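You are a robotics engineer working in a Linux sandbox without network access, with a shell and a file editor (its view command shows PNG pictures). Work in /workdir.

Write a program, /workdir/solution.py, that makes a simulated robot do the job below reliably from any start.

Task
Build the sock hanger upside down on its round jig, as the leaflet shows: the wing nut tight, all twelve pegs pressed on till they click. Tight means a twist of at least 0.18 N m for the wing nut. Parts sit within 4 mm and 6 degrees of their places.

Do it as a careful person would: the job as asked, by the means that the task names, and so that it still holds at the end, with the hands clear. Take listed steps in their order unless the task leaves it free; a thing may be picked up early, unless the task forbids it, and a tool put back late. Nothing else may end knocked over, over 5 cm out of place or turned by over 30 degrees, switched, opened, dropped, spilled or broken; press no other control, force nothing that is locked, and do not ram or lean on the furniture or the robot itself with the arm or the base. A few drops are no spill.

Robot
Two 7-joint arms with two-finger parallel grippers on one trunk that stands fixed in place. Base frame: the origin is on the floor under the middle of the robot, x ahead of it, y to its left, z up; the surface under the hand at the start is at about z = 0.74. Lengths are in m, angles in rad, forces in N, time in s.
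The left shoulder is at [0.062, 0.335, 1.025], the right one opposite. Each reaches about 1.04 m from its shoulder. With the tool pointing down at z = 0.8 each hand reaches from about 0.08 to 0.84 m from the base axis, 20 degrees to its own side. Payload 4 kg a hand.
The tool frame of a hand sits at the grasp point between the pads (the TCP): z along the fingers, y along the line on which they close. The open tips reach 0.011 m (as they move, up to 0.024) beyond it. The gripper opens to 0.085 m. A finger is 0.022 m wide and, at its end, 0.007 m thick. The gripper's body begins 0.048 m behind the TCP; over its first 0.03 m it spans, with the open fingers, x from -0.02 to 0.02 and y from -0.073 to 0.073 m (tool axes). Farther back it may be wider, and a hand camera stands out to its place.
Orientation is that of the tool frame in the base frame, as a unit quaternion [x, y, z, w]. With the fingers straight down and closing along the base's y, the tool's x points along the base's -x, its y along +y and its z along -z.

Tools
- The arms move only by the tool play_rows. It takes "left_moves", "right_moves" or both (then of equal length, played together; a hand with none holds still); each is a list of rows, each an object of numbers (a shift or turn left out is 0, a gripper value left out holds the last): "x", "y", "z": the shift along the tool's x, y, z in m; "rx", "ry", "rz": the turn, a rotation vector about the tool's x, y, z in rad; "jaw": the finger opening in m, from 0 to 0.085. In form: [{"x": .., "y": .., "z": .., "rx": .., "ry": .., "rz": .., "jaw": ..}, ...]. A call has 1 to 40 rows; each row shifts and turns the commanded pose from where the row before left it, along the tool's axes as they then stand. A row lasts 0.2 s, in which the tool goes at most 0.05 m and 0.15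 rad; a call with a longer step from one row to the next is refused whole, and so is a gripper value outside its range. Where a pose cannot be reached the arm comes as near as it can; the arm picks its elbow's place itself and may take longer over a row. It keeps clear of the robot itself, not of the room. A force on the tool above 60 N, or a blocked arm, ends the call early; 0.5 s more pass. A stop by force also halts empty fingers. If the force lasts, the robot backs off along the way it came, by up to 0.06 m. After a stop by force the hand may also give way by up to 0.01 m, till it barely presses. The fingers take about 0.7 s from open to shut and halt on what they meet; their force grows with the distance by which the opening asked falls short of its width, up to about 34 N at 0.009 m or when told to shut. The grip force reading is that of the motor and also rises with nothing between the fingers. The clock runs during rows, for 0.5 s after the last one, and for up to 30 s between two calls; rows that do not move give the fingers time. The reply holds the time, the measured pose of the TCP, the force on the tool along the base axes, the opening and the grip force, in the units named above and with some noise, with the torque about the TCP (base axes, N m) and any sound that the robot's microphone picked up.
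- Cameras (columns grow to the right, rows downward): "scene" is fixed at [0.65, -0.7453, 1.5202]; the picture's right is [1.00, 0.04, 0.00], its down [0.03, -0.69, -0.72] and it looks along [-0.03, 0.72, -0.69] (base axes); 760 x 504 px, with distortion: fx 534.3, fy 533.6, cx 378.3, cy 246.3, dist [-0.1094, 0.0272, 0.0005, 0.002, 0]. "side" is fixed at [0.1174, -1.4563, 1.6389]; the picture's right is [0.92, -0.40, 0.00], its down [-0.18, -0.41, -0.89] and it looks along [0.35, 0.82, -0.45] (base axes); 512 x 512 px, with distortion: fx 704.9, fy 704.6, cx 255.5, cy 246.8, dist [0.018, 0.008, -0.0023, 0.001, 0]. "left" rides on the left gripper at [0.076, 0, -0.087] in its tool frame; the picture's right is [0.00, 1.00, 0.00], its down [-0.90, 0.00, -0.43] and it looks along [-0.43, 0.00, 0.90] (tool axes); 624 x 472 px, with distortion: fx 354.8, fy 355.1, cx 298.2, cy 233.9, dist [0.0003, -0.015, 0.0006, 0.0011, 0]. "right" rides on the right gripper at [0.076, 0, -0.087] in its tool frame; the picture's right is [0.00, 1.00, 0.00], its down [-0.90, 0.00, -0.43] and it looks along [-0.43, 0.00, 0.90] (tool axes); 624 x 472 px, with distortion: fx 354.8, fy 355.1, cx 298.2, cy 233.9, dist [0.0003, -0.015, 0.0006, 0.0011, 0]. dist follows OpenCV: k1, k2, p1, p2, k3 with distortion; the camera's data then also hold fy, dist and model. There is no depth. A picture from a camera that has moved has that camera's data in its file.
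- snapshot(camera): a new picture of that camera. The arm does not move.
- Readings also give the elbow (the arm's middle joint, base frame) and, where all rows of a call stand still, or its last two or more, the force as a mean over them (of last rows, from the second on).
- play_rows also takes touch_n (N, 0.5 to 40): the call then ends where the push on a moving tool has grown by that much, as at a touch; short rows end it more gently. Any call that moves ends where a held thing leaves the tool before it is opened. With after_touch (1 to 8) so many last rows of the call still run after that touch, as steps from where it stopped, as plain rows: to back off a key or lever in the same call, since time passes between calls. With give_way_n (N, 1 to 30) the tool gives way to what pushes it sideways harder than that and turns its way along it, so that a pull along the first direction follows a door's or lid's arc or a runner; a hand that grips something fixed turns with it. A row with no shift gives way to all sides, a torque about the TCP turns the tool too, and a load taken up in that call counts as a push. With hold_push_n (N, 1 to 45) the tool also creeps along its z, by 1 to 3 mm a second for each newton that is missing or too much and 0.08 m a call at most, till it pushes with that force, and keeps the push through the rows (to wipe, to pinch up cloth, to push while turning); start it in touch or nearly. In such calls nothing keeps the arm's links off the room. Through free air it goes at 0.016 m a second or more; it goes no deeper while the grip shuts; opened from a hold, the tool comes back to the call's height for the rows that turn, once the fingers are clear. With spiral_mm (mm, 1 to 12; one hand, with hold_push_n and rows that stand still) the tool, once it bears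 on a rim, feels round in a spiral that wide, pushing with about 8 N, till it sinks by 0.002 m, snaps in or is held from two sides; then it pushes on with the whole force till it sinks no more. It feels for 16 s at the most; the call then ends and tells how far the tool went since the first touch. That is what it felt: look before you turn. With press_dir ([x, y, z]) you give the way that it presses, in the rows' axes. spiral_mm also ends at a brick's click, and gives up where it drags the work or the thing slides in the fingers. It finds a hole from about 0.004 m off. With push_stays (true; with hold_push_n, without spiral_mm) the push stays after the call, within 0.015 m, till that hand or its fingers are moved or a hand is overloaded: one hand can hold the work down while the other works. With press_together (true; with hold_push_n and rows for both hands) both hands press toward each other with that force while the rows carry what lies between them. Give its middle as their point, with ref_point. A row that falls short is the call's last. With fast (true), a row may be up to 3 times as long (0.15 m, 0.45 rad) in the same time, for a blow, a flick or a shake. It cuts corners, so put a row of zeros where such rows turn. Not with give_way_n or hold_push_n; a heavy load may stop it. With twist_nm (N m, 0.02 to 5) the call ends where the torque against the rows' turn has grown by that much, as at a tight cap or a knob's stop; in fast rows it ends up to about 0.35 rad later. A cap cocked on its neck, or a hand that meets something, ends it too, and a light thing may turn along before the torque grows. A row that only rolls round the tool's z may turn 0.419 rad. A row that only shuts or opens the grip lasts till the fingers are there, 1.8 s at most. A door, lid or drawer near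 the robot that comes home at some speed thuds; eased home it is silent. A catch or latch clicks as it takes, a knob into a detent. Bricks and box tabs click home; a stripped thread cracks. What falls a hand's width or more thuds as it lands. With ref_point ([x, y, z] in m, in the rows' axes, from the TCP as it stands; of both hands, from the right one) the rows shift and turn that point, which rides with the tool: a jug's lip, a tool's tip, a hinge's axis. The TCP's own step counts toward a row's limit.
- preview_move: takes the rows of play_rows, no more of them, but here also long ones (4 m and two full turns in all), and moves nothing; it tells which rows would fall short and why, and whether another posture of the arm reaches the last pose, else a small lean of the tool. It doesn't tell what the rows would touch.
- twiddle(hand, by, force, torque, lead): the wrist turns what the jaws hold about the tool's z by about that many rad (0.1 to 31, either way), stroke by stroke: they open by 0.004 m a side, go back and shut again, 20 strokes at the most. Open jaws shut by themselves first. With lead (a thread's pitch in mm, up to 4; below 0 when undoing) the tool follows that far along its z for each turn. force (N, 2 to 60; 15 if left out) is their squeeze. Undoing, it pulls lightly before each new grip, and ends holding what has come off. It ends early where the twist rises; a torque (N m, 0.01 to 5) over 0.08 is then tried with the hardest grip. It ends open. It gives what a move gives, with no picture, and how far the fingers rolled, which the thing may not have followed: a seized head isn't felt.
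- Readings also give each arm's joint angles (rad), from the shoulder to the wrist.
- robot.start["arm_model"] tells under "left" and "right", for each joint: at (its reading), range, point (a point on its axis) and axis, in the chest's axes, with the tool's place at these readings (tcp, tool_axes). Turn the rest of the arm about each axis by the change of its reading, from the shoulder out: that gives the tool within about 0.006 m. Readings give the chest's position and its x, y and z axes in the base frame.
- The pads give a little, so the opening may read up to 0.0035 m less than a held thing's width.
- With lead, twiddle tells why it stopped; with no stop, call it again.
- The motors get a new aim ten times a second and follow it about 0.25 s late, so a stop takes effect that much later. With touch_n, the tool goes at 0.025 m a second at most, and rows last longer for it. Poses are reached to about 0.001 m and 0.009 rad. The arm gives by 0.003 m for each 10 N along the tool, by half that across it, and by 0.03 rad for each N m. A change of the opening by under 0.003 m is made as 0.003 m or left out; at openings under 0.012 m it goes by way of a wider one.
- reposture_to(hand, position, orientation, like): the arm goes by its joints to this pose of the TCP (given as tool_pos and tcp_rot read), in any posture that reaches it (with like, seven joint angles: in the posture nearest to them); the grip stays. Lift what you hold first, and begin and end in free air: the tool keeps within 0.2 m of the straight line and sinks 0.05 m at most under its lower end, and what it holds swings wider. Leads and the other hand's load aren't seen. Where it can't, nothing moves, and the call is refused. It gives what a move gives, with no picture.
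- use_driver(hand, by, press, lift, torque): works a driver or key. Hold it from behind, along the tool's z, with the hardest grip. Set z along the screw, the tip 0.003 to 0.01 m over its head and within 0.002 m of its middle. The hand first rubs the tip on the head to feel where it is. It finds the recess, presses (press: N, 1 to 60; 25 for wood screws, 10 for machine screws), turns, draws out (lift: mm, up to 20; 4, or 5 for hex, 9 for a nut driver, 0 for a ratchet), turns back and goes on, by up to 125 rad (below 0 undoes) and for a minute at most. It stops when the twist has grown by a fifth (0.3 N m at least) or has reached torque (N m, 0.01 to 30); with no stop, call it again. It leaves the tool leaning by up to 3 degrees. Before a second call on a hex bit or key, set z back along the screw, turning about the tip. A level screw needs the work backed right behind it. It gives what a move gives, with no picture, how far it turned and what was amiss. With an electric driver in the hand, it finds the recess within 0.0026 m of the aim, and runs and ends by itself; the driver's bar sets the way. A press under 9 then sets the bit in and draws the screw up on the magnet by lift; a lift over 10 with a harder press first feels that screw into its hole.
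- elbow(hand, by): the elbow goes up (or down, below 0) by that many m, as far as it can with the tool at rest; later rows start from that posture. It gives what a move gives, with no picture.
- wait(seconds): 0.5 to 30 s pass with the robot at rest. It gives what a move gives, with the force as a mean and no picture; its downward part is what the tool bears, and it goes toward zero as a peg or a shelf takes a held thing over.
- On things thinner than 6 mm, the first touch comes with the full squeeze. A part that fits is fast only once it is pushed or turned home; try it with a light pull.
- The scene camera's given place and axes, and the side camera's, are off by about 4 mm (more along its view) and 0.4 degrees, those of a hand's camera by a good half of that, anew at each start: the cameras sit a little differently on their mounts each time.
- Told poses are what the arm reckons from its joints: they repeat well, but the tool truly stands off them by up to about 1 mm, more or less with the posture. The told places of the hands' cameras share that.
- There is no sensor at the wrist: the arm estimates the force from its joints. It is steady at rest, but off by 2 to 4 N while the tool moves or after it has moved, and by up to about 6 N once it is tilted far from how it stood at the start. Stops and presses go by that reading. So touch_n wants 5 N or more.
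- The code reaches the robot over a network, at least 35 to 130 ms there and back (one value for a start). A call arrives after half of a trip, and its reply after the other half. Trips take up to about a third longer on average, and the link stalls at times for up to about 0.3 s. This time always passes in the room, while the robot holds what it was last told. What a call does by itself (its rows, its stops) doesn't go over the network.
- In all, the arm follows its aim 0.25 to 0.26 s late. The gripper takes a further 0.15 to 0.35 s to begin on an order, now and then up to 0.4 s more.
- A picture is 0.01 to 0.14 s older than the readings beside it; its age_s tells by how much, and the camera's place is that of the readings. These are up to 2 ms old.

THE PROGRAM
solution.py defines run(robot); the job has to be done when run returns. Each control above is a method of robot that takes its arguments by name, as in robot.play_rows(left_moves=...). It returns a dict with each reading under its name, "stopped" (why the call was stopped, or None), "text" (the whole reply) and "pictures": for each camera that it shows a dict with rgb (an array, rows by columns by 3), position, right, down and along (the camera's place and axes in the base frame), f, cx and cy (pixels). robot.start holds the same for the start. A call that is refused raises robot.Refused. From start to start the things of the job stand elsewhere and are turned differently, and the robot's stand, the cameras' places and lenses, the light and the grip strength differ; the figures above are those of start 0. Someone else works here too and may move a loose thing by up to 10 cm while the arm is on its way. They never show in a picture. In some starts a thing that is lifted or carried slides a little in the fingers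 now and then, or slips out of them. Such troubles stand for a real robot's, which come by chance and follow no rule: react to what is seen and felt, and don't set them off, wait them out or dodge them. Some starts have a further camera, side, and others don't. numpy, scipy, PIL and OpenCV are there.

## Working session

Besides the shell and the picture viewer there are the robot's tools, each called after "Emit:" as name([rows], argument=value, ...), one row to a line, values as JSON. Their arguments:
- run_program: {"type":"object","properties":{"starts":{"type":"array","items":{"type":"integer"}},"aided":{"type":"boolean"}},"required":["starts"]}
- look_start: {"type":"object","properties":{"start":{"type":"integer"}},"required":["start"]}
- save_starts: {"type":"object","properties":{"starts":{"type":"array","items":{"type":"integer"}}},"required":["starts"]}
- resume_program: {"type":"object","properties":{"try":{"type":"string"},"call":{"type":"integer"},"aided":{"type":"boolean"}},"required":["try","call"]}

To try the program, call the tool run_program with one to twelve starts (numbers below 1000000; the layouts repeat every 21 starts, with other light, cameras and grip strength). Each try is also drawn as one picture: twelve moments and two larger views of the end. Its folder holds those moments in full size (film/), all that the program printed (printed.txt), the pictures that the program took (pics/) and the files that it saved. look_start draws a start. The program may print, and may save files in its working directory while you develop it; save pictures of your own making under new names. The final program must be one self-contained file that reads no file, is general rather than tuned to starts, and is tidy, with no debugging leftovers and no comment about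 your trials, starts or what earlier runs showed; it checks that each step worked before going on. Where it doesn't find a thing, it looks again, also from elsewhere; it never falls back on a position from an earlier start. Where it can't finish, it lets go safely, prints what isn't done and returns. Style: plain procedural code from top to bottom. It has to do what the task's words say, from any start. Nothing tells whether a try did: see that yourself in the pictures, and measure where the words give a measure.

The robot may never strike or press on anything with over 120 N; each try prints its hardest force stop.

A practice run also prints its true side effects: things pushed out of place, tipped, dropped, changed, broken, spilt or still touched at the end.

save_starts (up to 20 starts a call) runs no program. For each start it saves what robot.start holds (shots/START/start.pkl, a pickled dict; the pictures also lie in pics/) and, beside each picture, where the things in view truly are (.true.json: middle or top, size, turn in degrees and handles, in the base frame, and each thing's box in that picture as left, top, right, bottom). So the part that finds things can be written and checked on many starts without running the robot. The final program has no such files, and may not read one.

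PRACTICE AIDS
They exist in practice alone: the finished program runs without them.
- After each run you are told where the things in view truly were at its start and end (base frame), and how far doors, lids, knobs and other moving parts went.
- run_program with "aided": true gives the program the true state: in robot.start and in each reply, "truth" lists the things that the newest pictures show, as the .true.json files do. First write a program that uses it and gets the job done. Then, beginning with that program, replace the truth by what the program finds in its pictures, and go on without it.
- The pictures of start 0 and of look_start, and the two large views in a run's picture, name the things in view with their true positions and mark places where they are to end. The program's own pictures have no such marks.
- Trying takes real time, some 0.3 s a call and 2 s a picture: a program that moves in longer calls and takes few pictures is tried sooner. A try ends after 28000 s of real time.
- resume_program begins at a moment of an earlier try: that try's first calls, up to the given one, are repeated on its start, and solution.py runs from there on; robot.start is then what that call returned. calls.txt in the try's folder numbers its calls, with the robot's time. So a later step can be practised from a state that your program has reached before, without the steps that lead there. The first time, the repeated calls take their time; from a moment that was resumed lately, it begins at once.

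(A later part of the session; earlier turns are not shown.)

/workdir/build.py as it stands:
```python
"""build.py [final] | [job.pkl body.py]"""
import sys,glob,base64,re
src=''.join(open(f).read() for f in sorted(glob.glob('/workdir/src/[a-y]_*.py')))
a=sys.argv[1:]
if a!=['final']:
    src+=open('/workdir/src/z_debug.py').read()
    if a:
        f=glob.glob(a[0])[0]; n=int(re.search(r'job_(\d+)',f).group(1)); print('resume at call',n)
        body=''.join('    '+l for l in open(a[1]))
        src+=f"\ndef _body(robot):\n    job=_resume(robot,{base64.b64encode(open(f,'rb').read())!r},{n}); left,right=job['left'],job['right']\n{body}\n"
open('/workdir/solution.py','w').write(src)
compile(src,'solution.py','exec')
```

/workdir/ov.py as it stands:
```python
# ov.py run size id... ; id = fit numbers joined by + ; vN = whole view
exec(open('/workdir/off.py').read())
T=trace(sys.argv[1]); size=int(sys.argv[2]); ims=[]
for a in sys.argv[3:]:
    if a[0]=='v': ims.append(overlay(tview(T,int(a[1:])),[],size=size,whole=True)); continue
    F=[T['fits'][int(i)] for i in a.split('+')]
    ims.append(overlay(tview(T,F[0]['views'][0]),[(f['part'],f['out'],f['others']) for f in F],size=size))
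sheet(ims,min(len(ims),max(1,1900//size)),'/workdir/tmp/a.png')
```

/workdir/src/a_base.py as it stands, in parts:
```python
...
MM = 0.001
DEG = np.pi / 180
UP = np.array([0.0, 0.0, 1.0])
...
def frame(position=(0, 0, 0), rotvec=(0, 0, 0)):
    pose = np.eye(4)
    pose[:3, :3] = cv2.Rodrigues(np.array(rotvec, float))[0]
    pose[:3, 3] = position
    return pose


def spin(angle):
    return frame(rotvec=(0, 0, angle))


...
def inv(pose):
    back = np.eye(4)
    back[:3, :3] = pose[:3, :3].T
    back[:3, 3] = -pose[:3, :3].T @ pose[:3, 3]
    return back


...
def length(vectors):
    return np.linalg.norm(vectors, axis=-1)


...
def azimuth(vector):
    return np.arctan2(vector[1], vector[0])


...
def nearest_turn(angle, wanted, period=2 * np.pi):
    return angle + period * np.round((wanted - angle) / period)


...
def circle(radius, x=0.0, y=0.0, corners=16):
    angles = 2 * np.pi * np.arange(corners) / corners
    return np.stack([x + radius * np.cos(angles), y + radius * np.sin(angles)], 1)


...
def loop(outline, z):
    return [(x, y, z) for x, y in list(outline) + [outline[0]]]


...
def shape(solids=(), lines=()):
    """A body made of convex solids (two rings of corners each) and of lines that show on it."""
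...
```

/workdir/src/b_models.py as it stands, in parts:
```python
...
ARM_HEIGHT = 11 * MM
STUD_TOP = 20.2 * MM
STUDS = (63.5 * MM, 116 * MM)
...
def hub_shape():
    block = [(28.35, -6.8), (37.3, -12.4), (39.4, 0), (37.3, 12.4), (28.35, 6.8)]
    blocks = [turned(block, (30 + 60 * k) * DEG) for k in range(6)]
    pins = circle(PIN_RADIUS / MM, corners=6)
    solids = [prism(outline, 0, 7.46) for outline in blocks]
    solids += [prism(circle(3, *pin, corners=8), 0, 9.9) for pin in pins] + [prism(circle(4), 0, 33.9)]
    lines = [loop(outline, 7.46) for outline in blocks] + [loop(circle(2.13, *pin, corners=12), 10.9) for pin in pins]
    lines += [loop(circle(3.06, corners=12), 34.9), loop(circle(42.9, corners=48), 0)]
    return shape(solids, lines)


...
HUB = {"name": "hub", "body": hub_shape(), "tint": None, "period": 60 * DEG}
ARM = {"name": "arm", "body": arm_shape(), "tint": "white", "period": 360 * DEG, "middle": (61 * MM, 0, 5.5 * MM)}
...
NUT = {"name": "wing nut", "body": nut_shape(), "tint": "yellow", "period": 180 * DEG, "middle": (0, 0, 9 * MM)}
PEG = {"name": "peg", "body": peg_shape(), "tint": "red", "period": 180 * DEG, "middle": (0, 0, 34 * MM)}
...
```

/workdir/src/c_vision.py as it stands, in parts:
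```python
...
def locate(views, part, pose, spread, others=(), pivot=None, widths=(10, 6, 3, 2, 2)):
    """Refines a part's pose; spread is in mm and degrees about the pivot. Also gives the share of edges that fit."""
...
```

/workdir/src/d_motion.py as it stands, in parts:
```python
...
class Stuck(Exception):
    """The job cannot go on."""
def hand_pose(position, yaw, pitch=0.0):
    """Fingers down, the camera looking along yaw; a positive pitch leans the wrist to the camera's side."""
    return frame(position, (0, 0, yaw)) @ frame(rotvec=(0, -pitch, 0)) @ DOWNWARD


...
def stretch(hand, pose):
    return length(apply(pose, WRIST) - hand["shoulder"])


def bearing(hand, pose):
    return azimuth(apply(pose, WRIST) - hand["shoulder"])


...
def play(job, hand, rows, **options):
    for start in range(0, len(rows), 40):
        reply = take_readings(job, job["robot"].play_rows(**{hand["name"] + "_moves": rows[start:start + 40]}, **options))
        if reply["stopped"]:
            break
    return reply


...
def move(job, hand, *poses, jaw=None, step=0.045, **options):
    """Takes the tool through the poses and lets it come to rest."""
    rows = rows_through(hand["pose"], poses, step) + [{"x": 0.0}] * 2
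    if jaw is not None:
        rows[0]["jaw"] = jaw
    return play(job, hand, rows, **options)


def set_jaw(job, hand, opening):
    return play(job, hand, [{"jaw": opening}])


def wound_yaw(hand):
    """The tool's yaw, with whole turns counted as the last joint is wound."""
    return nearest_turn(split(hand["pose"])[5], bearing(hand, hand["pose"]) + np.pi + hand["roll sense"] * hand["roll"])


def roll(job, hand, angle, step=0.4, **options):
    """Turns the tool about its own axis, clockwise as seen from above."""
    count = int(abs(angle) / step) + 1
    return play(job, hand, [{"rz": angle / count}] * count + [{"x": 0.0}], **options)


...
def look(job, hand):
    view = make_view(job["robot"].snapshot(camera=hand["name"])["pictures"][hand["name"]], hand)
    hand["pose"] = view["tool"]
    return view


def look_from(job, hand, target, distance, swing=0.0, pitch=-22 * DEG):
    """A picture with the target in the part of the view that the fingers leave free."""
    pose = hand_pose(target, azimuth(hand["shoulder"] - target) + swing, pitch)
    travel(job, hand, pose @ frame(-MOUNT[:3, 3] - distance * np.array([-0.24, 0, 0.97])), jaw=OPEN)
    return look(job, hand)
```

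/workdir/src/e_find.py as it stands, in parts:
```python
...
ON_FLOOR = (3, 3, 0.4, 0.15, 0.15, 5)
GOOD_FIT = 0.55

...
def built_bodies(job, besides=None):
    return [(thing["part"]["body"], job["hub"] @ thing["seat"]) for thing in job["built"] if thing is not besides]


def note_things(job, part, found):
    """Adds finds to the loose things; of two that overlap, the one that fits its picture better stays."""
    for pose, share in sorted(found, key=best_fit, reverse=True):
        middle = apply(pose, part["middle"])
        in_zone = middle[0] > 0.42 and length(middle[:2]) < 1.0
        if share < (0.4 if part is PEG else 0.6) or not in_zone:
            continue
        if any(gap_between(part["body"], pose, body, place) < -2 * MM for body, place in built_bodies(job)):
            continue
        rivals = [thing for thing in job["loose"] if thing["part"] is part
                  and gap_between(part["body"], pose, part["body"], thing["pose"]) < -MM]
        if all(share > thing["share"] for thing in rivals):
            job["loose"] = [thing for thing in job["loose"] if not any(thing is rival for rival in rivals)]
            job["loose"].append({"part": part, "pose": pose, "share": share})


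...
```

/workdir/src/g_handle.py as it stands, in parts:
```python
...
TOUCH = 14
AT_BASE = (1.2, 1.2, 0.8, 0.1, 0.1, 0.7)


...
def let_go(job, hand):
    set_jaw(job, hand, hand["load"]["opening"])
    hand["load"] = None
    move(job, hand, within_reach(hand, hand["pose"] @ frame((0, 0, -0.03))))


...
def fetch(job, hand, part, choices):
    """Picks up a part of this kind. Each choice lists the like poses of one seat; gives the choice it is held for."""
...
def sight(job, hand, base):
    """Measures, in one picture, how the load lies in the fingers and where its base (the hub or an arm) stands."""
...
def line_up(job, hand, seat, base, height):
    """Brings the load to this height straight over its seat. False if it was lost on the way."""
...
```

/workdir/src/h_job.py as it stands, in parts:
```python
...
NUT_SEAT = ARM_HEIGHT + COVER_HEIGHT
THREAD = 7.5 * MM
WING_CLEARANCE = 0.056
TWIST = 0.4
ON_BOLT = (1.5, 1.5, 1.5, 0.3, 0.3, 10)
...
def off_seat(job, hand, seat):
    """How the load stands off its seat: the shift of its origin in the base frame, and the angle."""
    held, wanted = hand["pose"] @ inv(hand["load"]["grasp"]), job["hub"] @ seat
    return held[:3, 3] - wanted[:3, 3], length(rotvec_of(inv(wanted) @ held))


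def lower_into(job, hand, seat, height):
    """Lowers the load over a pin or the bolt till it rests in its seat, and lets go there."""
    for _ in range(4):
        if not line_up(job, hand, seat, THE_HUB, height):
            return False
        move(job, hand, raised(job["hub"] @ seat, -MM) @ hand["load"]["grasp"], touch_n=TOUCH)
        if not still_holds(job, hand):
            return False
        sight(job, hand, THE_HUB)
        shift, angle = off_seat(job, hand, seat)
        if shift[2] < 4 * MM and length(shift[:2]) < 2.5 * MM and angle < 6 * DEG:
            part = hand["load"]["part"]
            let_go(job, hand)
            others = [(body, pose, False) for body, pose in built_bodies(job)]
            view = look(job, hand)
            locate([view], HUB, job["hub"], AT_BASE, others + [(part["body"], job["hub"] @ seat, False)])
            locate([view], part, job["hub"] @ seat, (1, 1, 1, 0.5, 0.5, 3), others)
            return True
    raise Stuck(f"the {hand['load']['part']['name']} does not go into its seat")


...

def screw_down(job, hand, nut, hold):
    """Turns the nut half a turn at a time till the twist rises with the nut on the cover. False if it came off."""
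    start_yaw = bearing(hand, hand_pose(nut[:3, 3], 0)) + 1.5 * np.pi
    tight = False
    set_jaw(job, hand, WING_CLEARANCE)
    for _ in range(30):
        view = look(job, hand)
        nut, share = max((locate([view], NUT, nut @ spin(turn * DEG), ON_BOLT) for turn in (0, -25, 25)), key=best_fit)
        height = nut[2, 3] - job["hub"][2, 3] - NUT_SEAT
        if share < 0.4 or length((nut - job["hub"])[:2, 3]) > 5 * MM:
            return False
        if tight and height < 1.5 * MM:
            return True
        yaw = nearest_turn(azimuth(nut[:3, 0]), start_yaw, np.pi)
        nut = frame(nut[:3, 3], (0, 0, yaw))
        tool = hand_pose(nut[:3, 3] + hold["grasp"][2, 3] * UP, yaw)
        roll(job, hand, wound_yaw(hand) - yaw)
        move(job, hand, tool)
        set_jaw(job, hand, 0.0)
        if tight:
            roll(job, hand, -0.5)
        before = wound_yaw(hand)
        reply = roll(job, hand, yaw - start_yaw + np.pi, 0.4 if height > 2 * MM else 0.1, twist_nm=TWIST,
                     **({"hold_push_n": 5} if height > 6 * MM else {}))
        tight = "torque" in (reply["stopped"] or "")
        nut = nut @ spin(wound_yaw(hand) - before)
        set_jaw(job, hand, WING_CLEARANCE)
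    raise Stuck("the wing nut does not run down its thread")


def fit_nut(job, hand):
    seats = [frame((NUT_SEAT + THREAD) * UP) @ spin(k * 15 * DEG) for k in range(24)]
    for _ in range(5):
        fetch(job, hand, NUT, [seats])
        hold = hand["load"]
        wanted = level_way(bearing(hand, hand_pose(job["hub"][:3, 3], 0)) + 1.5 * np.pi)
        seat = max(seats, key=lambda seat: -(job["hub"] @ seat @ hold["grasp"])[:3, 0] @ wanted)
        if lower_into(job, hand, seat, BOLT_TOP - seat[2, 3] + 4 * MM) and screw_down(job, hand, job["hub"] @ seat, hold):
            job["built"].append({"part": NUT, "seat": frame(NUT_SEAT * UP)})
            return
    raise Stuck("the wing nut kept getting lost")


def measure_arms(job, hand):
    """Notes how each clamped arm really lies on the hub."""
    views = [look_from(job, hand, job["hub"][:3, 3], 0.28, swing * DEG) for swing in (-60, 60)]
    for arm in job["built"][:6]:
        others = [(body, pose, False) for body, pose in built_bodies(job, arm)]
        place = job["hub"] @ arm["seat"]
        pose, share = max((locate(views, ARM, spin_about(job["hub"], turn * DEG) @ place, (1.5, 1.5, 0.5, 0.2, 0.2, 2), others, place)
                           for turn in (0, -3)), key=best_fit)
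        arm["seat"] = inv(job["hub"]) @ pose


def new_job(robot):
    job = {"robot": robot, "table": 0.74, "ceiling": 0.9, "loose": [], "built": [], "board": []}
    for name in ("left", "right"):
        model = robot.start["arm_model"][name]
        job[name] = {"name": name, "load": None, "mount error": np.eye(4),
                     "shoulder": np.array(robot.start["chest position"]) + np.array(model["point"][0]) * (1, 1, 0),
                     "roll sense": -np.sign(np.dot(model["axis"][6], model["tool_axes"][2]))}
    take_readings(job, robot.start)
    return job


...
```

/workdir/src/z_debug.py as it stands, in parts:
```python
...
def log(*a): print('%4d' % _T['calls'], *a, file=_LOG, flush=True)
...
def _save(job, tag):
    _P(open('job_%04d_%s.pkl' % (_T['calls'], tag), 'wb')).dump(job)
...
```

View /workdir/tmp/a.png

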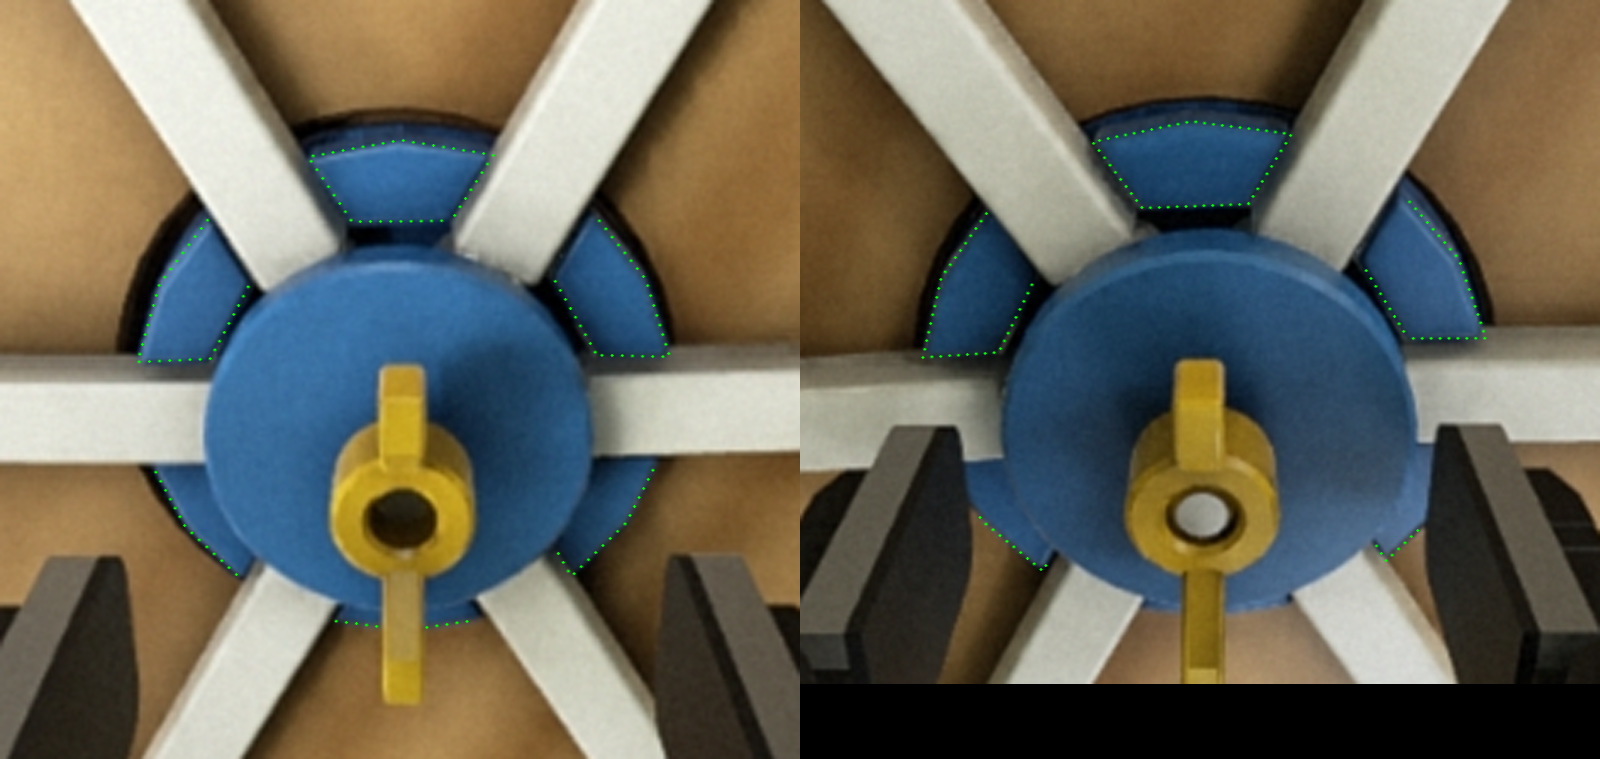

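```bash
cd /workdir && python - <<'E'
import re
s=open('src/b_models.py').read()
s=s.replace('''    lines += [loop(circle(3.06, corners=12), 34.9), loop(circle(42.9, corners=48), 0)]
    return shape(solids, lines)''','''    return shape(solids, lines + [loop(circle(3.06, corners=12), 34.9)])''')
open('src/b_models.py','w').write(s)
s=open('src/h_job.py').read()
a=s.index('def screw_down'); b=s.index('def fit_nut')
s=s[:a]+'''def tighten(job, hand, idle):
    """Turns on in small steps till the twist, read at rest, stays well above the one asked for."""
    twists = [idle]
    while min(twists[-2:]) < idle + TWIST and len(twists) < 12:
        twists.append(play(job, hand, [{"rz": 0.1}] + [{"x": 0.0}] * 4)[hand["name"] + "_moment"][2])
    return min(twists[-2:]) >= idle + TWIST


def screw_down(job, hand, nut, hold):
    """Turns the nut half a turn at a time, about a fixed axis, till it is tight. False if it came off the bolt."""
    axis = job["hub"][:3, 3] * (1, 1, 0)
    start_yaw = bearing(hand, hand_pose(axis, 0)) + 1.5 * np.pi
    idle_twists, tight = [], False
    for _ in range(30):
        set_jaw(job, hand, WING_CLEARANCE)
        view = look(job, hand)
        nut, share = max((locate([view], NUT, nut @ spin(turn * DEG), ON_BOLT) for turn in (0, -25, 25)), key=best_fit)
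        follow_hub(job, [view], [(NUT["body"], nut, False)])
        height = nut[2, 3] - job["hub"][2, 3] - NUT_SEAT
        if share < 0.4 or length((nut - job["hub"])[:2, 3]) > 3 * MM:
            return False
        if tight and height > 2 * MM:
            raise Stuck("the wing nut jams above the cover")
        if tight:
            return True
        yaw = nearest_turn(azimuth(nut[:3, 0]), start_yaw, np.pi)
        roll(job, hand, wound_yaw(hand) - yaw)
        move(job, hand, hand_pose(axis + (nut[2, 3] + hold["grasp"][2, 3]) * UP, yaw))
        set_jaw(job, hand, 0.0)
        push = {"hold_push_n": 5} if height > THREAD - 1.5 * MM else {}
        reply = roll(job, hand, yaw - start_yaw + np.pi, twist_nm=0.35, **push)
        if reply["stopped"]:
            tight = tighten(job, hand, np.median(idle_twists or [0.1]))
        else:
            idle_twists.append(reply[hand["name"] + "_moment"][2])
        nut = nut @ spin(wound_yaw(hand) - yaw)
    raise Stuck("the wing nut does not run down its thread")


'''+s[b:]
s=s.replace('TWIST = 0.4','TWIST = 0.35')
a=s.index('def measure_arms'); b=s.index('def new_job')
s=s[:a]+'''def measure_arms(job, hand):
    """Notes how each clamped arm really lies on the hub."""
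    views = [look_from(job, hand, job["hub"][:3, 3], 0.26, swing * DEG) for swing in (-60, 60)]
    follow_hub(job, views)
    for arm in job["built"][:6]:
        others = [(body, pose, False) for body, pose in built_bodies(job, arm)]
        place = job["hub"] @ arm["seat"]
        pose, share = max((locate(views, ARM, place @ spin(turn * DEG), (0.6, 0.6, 0.5, 0.2, 0.3, 2), others, place)
                           for turn in (0, -2.5, 2.5)), key=best_fit)
        arm["seat"] = inv(job["hub"]) @ pose


'''+s[b:]
s=s.replace('''            others = [(body, pose, False) for body, pose in built_bodies(job)]
            view = look(job, hand)
            locate([view], HUB, job["hub"], AT_BASE, others + [(part["body"], job["hub"] @ seat, False)])
''','''            others = [(body, pose, False) for body, pose in built_bodies(job)]
            view = look(job, hand)
            follow_hub(job, [view], [(part["body"], job["hub"] @ seat, False)])
''')
open('src/h_job.py','w').write(s)
s=open('src/e_find.py').read()
s=s.replace('''def note_things(''','''def follow_hub(job, views, hidden_by=()):
    """Notes where the hub now stands; it has some play in the jig."""
    others = [*hidden_by] + [(body, pose, False) for body, pose in built_bodies(job)]
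    pose, share = locate(views, HUB, job["hub"], AT_BASE, others, widths=(8, 4, 2, 2))
    if share > 0.4:
        job["hub"] = pose


def note_things(''').replace('GOOD_FIT = 0.55','AT_BASE = (1.2, 1.2, 0.8, 0.1, 0.1, 0.7)\nGOOD_FIT = 0.55')
open('src/e_find.py','w').write(s)
s=open('src/g_handle.py').read()
s=s.replace('AT_BASE = (1.2, 1.2, 0.8, 0.1, 0.1, 0.7)\n','')
open('src/g_handle.py','w').write(s)
E
cat > tmp/b5.py <<'E'
hand=right
fit_nut(job,hand)
measure_arms(job,hand)
job['ceiling']=job['hub'][2,3]+0.05
_save(job,'measured')
arm=job['built'][2]
seats=[arm['seat']@frame((STUDS[0],0,ARM_HEIGHT))@spin(k*np.pi) for k in (0,1)]
fetch(job,hand,PEG,[seats])
seat=min(seats,key=lambda seat: stretch(hand,job['hub']@seat@hand['load']['grasp']))
line_up(job,hand,seat,arm,STUD_TOP-ARM_HEIGHT+4*MM)
job['seat']=seat
_save(job,'overstud')
for k in range(16):
    tool=hand['pose']; down=inv(tool)[:3,:3]@-UP
    d=down*0.002
    r=play(job,hand,[dict(x=d[0],y=d[1],z=d[2])]+[{'x':0.0}]*3)
    log('off',off_seat(job,hand,seat)[0]/MM)
    if r['right_force'][2]>45 or 'click' in r['text']: break
sight(job,hand,arm)
log('off',off_seat(job,hand,seat)[0]/MM)
let_go(job,hand)
v=look(job,hand)
locate([v],PEG,job['hub']@seat,(1,1,2,1,1,3))
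v=look_from(job,hand,(job['hub']@seat)[:3,3]+0.02*UP,0.16,0,-50*DEG)
locate([v],PEG,job['hub']@seat,(1,1,2,1,1,3))
locate([v],ARM,job['hub']@arm['seat'],(1,1,1,.2,.2,1))
E
python build.py 'runs/008*/job_0160_fit_cover.pkl' tmp/b5.py
```

```text
resume at call 160
```

Emit:
resume_program(try="008_start0", call=160)

```text
start 0: the program ran to its end; ended at 448 s after 89 calls; force stops 0; side effects: none; picture: runs/017_start0/film.png
truly, at the start (base frame, m): hanger arm middle [0.512, 0.276, 0.75], turned 88.0 degrees; hanger arm middle [0.567, 0.162, 0.75], turned 110.0 degrees; hanger arm middle [0.628, 0.293, 0.75], turned 83.0 degrees; hanger arm middle [0.686, 0.256, 0.75], turned 86.0 degrees; hanger arm middle [0.845, 0.206, 0.75], turned 98.0 degrees; hanger arm middle [0.788, 0.226, 0.75], turned 87.0 degrees; hub cover middle [0.765, -0.194, 0.744], turned -100.0 degrees; hanger peg middle [0.555, -0.218, 0.784], turned -90.0 degrees; hanger peg middle [0.555, -0.266, 0.784], turned -90.0 degrees; hanger peg middle [0.555, -0.314, 0.784], turned -90.0 degrees; hanger peg middle [0.555, -0.362, 0.784], turned -90.0 degrees; hanger peg middle [0.61, -0.218, 0.784], turned -90.0 degrees; hanger peg middle [0.61, -0.266, 0.784], turned -90.0 degrees; hanger peg middle [0.61, -0.314, 0.784], turned -90.0 degrees; hanger peg middle [0.61, -0.362, 0.784], turned -90.0 degrees; hanger peg middle [0.665, -0.218, 0.784], turned -90.0 degrees
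truly, at the end (base frame, m): hanger arm middle [0.757, -0.04, 0.832], turned -29.0 degrees; hanger arm middle [0.685, 0.082, 0.832], turned 91.0 degrees; hanger arm middle [0.756, 0.042, 0.832], turned 32.0 degrees; hanger arm middle [0.615, -0.041, 0.832], turned -150.0 degrees; hanger arm middle [0.615, 0.041, 0.832], turned 149.0 degrees; hanger arm middle [0.687, -0.082, 0.832], turned -90.0 degrees; hub cover middle [0.687, 0.0, 0.838], turned -11.0 degrees; hanger peg middle [0.555, -0.218, 0.784], turned -90.0 degrees; hanger peg middle [0.555, -0.266, 0.784], turned -90.0 degrees; hanger peg middle [0.555, -0.314, 0.784], turned -90.0 degrees; hanger peg middle [0.555, -0.362, 0.784], turned -90.0 degrees; hanger peg middle [0.61, -0.218, 0.784], turned -90.0 degrees; hanger peg middle [0.61, -0.266, 0.784], turned -90.0 degrees; hanger peg middle [0.61, -0.314, 0.784], turned -90.0 degrees; hanger peg middle [0.61, -0.362, 0.784], turned -90.0 degrees; hanger peg middle [0.665, -0.218, 0.784], turned -90.0 degrees
~~~~~~~~~~~~~~~^^^^^^^^^^^^^^^
  File "solution.py", line 1171, in _body
    fit_nut(job,hand)
    ~~~~~~~^^^^^^^^^^
  File "solution.py", line 1142, in g
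    try: r = f(*a, **k)
             ~^^^^^^^^^
  File "solution.py", line 1043, in fit_nut
    fetch(job, hand, NUT, [seats])
    ~~~~~^^^^^^^^^^^^^^^^^^^^^^^^^
  File "solution.py", line 1142, in g
    try: r = f(*a, **k)
             ~^^^^^^^^^
  File "solution.py", line 908, in fetch
    raise Stuck(f"no further {part['name']} was found where it can be picked up")
<run_path>.Stuck: no further wing nut was found where it can be picked up
```

```bash
cd /workdir && grep 'fit#.* hub ' runs/017_start0/log.txt | awk '{printf "%s ", $0; print ""}' | cut -c1-75 | head -20; cut -c1-190 runs/017_start0/log.txt | sed -n '/the torque\|stopped/,$p' | awk '/fit#.*arm held/{n++; if(n%3!=1 && n<19) next} {print}' | head -120
```

```text
 179   fit#4 v2 hub  [686.1   1.5 822.8  29.7   0.1  -0.3] d [-0.8  0.3  0.
 181   fit#7 v3 hub  [686.    1.3 822.5  29.6   0.1  -0.2] d [-0.1 -0.2 -0.
 184   fit#10 v4 hub  [686.1   1.1 822.4  29.5   0.1  -0.2] d [ 0.1 -0.2 -0
 187   fit#11 v5 hub  [685.6   1.4 822.4  29.5   0.1  -0.2] d [-0.4  0.3  0
 189   fit#16 v6 hub  [685.9   1.4 822.5  29.6   0.1  -0.2] d [0.2 0.1 0.1 
 195   fit#20 v7 hub  [686.4   0.9 822.1  29.9   0.1  -0.2] d [ 0.5 -0.5 -0
 201   fit#24 v8 hub  [686.2   1.1 822.2  29.4   0.1  -0.2] d [-0.2  0.2  0
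 207   fit#28 v9 hub  [686.    1.1 822.4  29.4   0.2  -0.2] d [-0.2  0.1  0
 213   fit#32 v10 hub  [686.1   1.2 822.3  28.7   0.2  -0.2] d [ 0.1  0.1 -
 219   fit#36 v11 hub  [685.9   1.4 822.   28.    0.2  -0.2] d [-0.2  0.2 -
 225   fit#40 v12 hub  [686.2   0.6 821.9  29.1   0.2  -0.2] d [ 0.3 -0.8 -
 231   fit#44 v13 hub  [685.7   2.1 822.1  28.8   0.3  -0.2] d [-0.6  1.5  
 237   fit#48 v14 hub  [685.3   2.  822.6  29.4   0.3  -0.2] d [-0.3 -0.   
```

```bash
cd /workdir && sed -n '/^ 225/,$p' runs/017_start0/log.txt | cut -c1-170 | head -32; python ov.py 017 620 33+36 45+48 46
```

```text
 225   fit#37 v12 wing nut  [686.2  -0.3 846.8 -61.5  -0.7  -0.7] d [ 0.5 -1.  -0.4  0.9 -0.  -0.1] share 0.82
 225   fit#38 v12 wing nut  [686.4  -0.7 847.3 -75.5  -0.8  -0.3] d [ 0.6 -1.4  0.1 11.9 -0.  -0. ] share 0.42
 225   fit#39 v12 wing nut  [686.2  -0.3 846.8 -61.4  -0.4  -0.9] d [  0.5  -1.   -0.4 -24.   -0.1  -0.1] share 0.76
 225   fit#40 v12 hub  [686.2   0.6 821.9  29.1   0.2  -0.2] d [ 0.3 -0.8 -0.1  1.1  0.  -0. ] share 0.68
 226     play r 9 [685.8   0.8 873.3 -61.3  -0.2  -0.1] F [-0.3, -0.3, 1.4] Mz 0.15 w 56.0 j7 1.506 t 402.9   
 227     play r 3 [685.5   2.1 871.6 -61.5  -0.2  -0.1] F [-0.6, -0.3, 1.3] Mz 0.14 w 56.0 j7 1.504 t 404.1   
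 228     play r 1 [685.2   2.  871.9 -61.8  -0.2  -0.1] F [-2.3, -0.7, 1.2] Mz 0.12 w 18.0 j7 1.496 t 405.7   
 229     play r 9 [685.4   1.  871.4 117.6  -0.1   0.1] F [0.6, -2.2, 0.9] Mz 0.05 w 18.0 j7 -1.492 t 409.6 {'twist_nm': 0.35}  
 230     play r 1 [685.4   1.4 871.9 117.6   0.5  -0.1] F [0.6, 0.3, 0.6] Mz -0.03 w 56.0 j7 -1.487 t 411.1   
 231   fit#41 v13 wing nut  [685.8   0.9 846.9 119.5   0.8   0.7] d [-0.4  1.2  0.2  1.9  0.  -0.1] share 0.83
 231   fit#42 v13 wing nut  [686.    0.4 847.7 108.4   1.    0.3] d [-0.2  0.6  0.9 15.8  0.  -0.1] share 0.41
 231   fit#43 v13 wing nut  [685.7   0.8 847.1 119.5   0.5   1. ] d [ -0.5   1.1   0.3 -23.   -0.1  -0.1] share 0.76
 231   fit#44 v13 hub  [685.7   2.1 822.1  28.8   0.3  -0.2] d [-0.6  1.5  0.2 -0.3  0.  -0. ] share 0.62
 232     play r 9 [685.7   2.  871.5 -60.4  -0.3   0.1] F [-0.4, 0.2, 1.0] Mz 0.05 w 56.0 j7 1.525 t 415.2   
 233     play r 3 [685.8   1.3 872.5 -60.5   0.2  -0.1] F [0.2, 0.2, 1.0] Mz 0.12 w 56.0 j7 1.527 t 416.4   
 234     play r 1 [685.7   1.2 872.6 -60.5   0.1  -0.2] F [0.0, 0.2, 1.1] Mz 0.12 w 18.0 j7 1.527 t 418.0   
 235     play r 9 [685.3   1.4 872.6 117.7  -0.2   0.3] F [-2.0, -0.2, 1.0] Mz 0.1 w 18.0 j7 -1.48 t 422.7 {'twist_nm': 0.35}  
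 236     play r 1 [685.3   1.1 872.6 117.7  -0.1  -0.1] F [-0.1, -1.0, -0.6] Mz 0.0 w 56.0 j7 -1.473 t 424.8   
 237   fit#45 v14 wing nut  [686.6  -1.3 845.6 -62.2  -0.9  -0.8] d [ 0.8 -2.2 -1.4  0.1  0.  -0.1] share 0.82
 237   fit#46 v14 wing nut  [686.8  -1.8 846.3 -78.1  -1.1  -0.3] d [ 1.  -2.7 -0.7  9.2 -0.  -0. ] share 0.39
 237   fit#47 v14 wing nut  [686.6  -1.6 846.1 -40.9  -0.4  -1. ] d [ 0.8 -2.5 -0.8 -3.6  0.   0. ] share 0.35
 237   fit#48 v14 hub  [685.3   2.  822.6  29.4   0.3  -0.2] d [-0.3 -0.   0.5  0.6 -0.   0. ] share 0.30
 237 > fetch right wing nut
 237 > survey right
 238     play r 15 [ 544.5 -283.1  974.6 -174.6  -16.1    0.2] F [-1.5, -1.2, 1.3] Mz 0.07 w 84.8 j7 0.145 t 428.8   
 240     play r 9 [ 722.6 -266.6  963.5 -174.5  -23.8   -0. ] F [-2.4, -0.9, 0.0] Mz 0.18 w 84.8 j7 0.208 t 431.7   
 241 loose [('p', 556, -362, 89, 0.88), ('p', 611, -362, -91, 0.87), ('p', 556, -314, 89, 0.86), ('p', 611, -219, 90, 0.86), ('p', 666, -266, 89, 0.85), ('p', 666, -362, 
 241 > survey right
 242     play r 15 [ 579.3 -333.7  974.8 -114.3  -16.4   -0.1] F [-0.7, -1.7, 0.4] Mz 0.07 w 84.8 j7 1.421 t 435.8   
 244     play r 9 [ 775.9 -343.8  962.2 -114.7  -23.6   -0.1] F [-0.2, 0.1, 1.2] Mz 0.16 w 84.8 j7 1.326 t 438.8   
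 245 loose [('p', 556, -362, 89, 0.88), ('p', 611, -362, -91, 0.87), ('p', 556, -314, 89, 0.86), ('p', 611, -219, 90, 0.86), ('p', 666, -266, 89, 0.85), ('p', 666, -362, 
 245 > survey right
```

View /workdir/tmp/a.png

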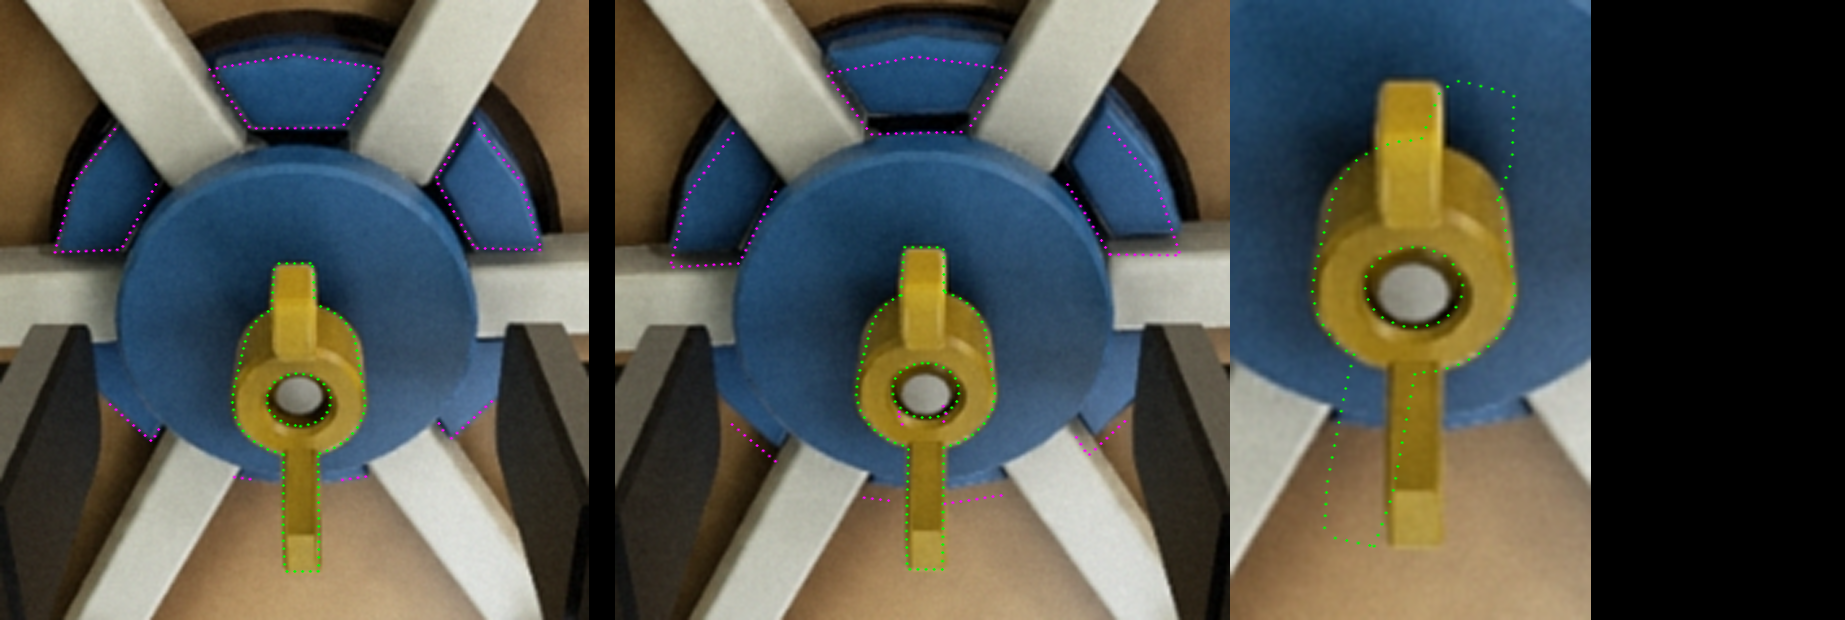

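```bash
cd /workdir && python - <<'E'
s=open('src/h_job.py').read()
a=s.index('def screw_down'); b=s.index('def fit_nut')
s=s[:a]+'''def screw_down(job, hand, nut, hold):
    """Turns the nut half a turn at a time till it is tight. False if it is not on the bolt.

    Each stroke turns about a point halfway back to where the hub stood, so that the hub does not wander in the jig.
    """
    home = job["hub"][:3, 3].copy()
    start_yaw = bearing(hand, hand_pose(home, 0)) + 1.5 * np.pi
    idle_twists, tight = [], False
    for _ in range(30):
        set_jaw(job, hand, WING_CLEARANCE)
        view = look(job, hand)
        nut, share = max((locate([view], NUT, nut @ spin(turn * DEG), ON_BOLT) for turn in (0, -25, 25)), key=best_fit)
        height = nut[2, 3] - home[2] - NUT_SEAT
        if share < 0.4 or length(nut[:2, 3] - home[:2]) > 7 * MM:
            return False
        job["hub"] = frame((nut[:3, 3] - job["hub"][:3, 3]) * (1, 1, 0)) @ job["hub"]
        if tight and height > 2 * MM:
            raise Stuck("the wing nut jams above the cover")
        if tight:
            return True
        yaw = nearest_turn(azimuth(nut[:3, 0]), start_yaw, np.pi)
        roll(job, hand, wound_yaw(hand) - yaw)
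        move(job, hand, hand_pose((job["hub"][:3, 3] + home) / 2 + (NUT_SEAT + height + hold["grasp"][2, 3]) * UP, yaw))
        set_jaw(job, hand, 0.0)
        push = {"hold_push_n": 5} if height > THREAD - 1.5 * MM else {}
        reply = roll(job, hand, yaw - start_yaw + np.pi, twist_nm=0.35, **push)
        if reply["stopped"]:
            tight = tighten(job, hand, np.median(idle_twists or [0.1]))
        else:
            idle_twists.append(reply[hand["name"] + "_moment"][2])
        nut = frame(nut[:3, 3], (0, 0, wound_yaw(hand)))
    raise Stuck("the wing nut does not run down its thread")


'''+s[b:]
open('src/h_job.py','w').write(s)
s=open('src/e_find.py').read()
s=s.replace('AT_BASE = (1.2, 1.2, 0.8, 0.1, 0.1, 0.7)','AT_BASE = (1.2, 1.2, 0.8, 0.02, 0.02, 0.7)')
s=s.replace('''    pose, share = locate(views, HUB, job["hub"], AT_BASE, others, widths=(8, 4, 2, 2))
''','''    pose, share = max((locate(views, HUB, job["hub"], AT_BASE, others, widths=widths)
                       for widths in ((6, 3, 2, 2), (14, 8, 4, 2, 2))), key=best_fit)
''')
open('src/e_find.py','w').write(s)
E
python build.py 'runs/008*/job_0160_fit_cover.pkl' tmp/b5.py
```

```text
resume at call 160
```

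Emit:
resume_program(try="008_start0", call=160)

```text
start 0: the program ran to its end; ended at 554 s after 150 calls; force stops 0; side effects: none; picture: runs/018_start0/film.png
truly, at the start (base frame, m): hanger arm middle [0.512, 0.276, 0.75], turned 88.0 degrees; hanger arm middle [0.567, 0.162, 0.75], turned 110.0 degrees; hanger arm middle [0.628, 0.293, 0.75], turned 83.0 degrees; hanger arm middle [0.686, 0.256, 0.75], turned 86.0 degrees; hanger arm middle [0.845, 0.206, 0.75], turned 98.0 degrees; hanger arm middle [0.788, 0.226, 0.75], turned 87.0 degrees; hub cover middle [0.765, -0.194, 0.744], turned -100.0 degrees; hanger peg middle [0.555, -0.218, 0.784], turned -90.0 degrees; hanger peg middle [0.555, -0.266, 0.784], turned -90.0 degrees; hanger peg middle [0.555, -0.314, 0.784], turned -90.0 degrees; hanger peg middle [0.555, -0.362, 0.784], turned -90.0 degrees; hanger peg middle [0.61, -0.218, 0.784], turned -90.0 degrees; hanger peg middle [0.61, -0.266, 0.784], turned -90.0 degrees; hanger peg middle [0.61, -0.314, 0.784], turned -90.0 degrees; hanger peg middle [0.61, -0.362, 0.784], turned -90.0 degrees; hanger peg middle [0.665, -0.218, 0.784], turned -90.0 degrees
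truly, at the end (base frame, m): hanger arm middle [0.756, -0.039, 0.833], turned -30.0 degrees; hanger arm middle [0.687, 0.083, 0.833], turned 89.0 degrees; hanger arm middle [0.758, 0.04, 0.833], turned 28.0 degrees; hanger arm middle [0.614, -0.038, 0.833], turned -151.0 degrees; hanger arm middle [0.616, 0.046, 0.833], turned 147.0 degrees; hanger arm middle [0.683, -0.079, 0.833], turned -91.0 degrees; hub cover middle [0.685, 0.001, 0.838], turned -12.0 degrees; hanger peg middle [0.555, -0.218, 0.784], turned -90.0 degrees; hanger peg middle [0.555, -0.266, 0.784], turned -90.0 degrees; hanger peg middle [0.759, 0.041, 0.868], turned 28.0 degrees; hanger peg middle [0.555, -0.362, 0.784], turned -90.0 degrees; hanger peg middle [0.61, -0.218, 0.784], turned -90.0 degrees; hanger peg middle [0.61, -0.266, 0.784], turned -90.0 degrees; hanger peg middle [0.61, -0.314, 0.784], turned -90.0 degrees; hanger peg middle [0.61, -0.362, 0.784], turned -90.0 degrees; hanger peg middle [0.665, -0.218, 0.784], turned -90.0 degrees
```

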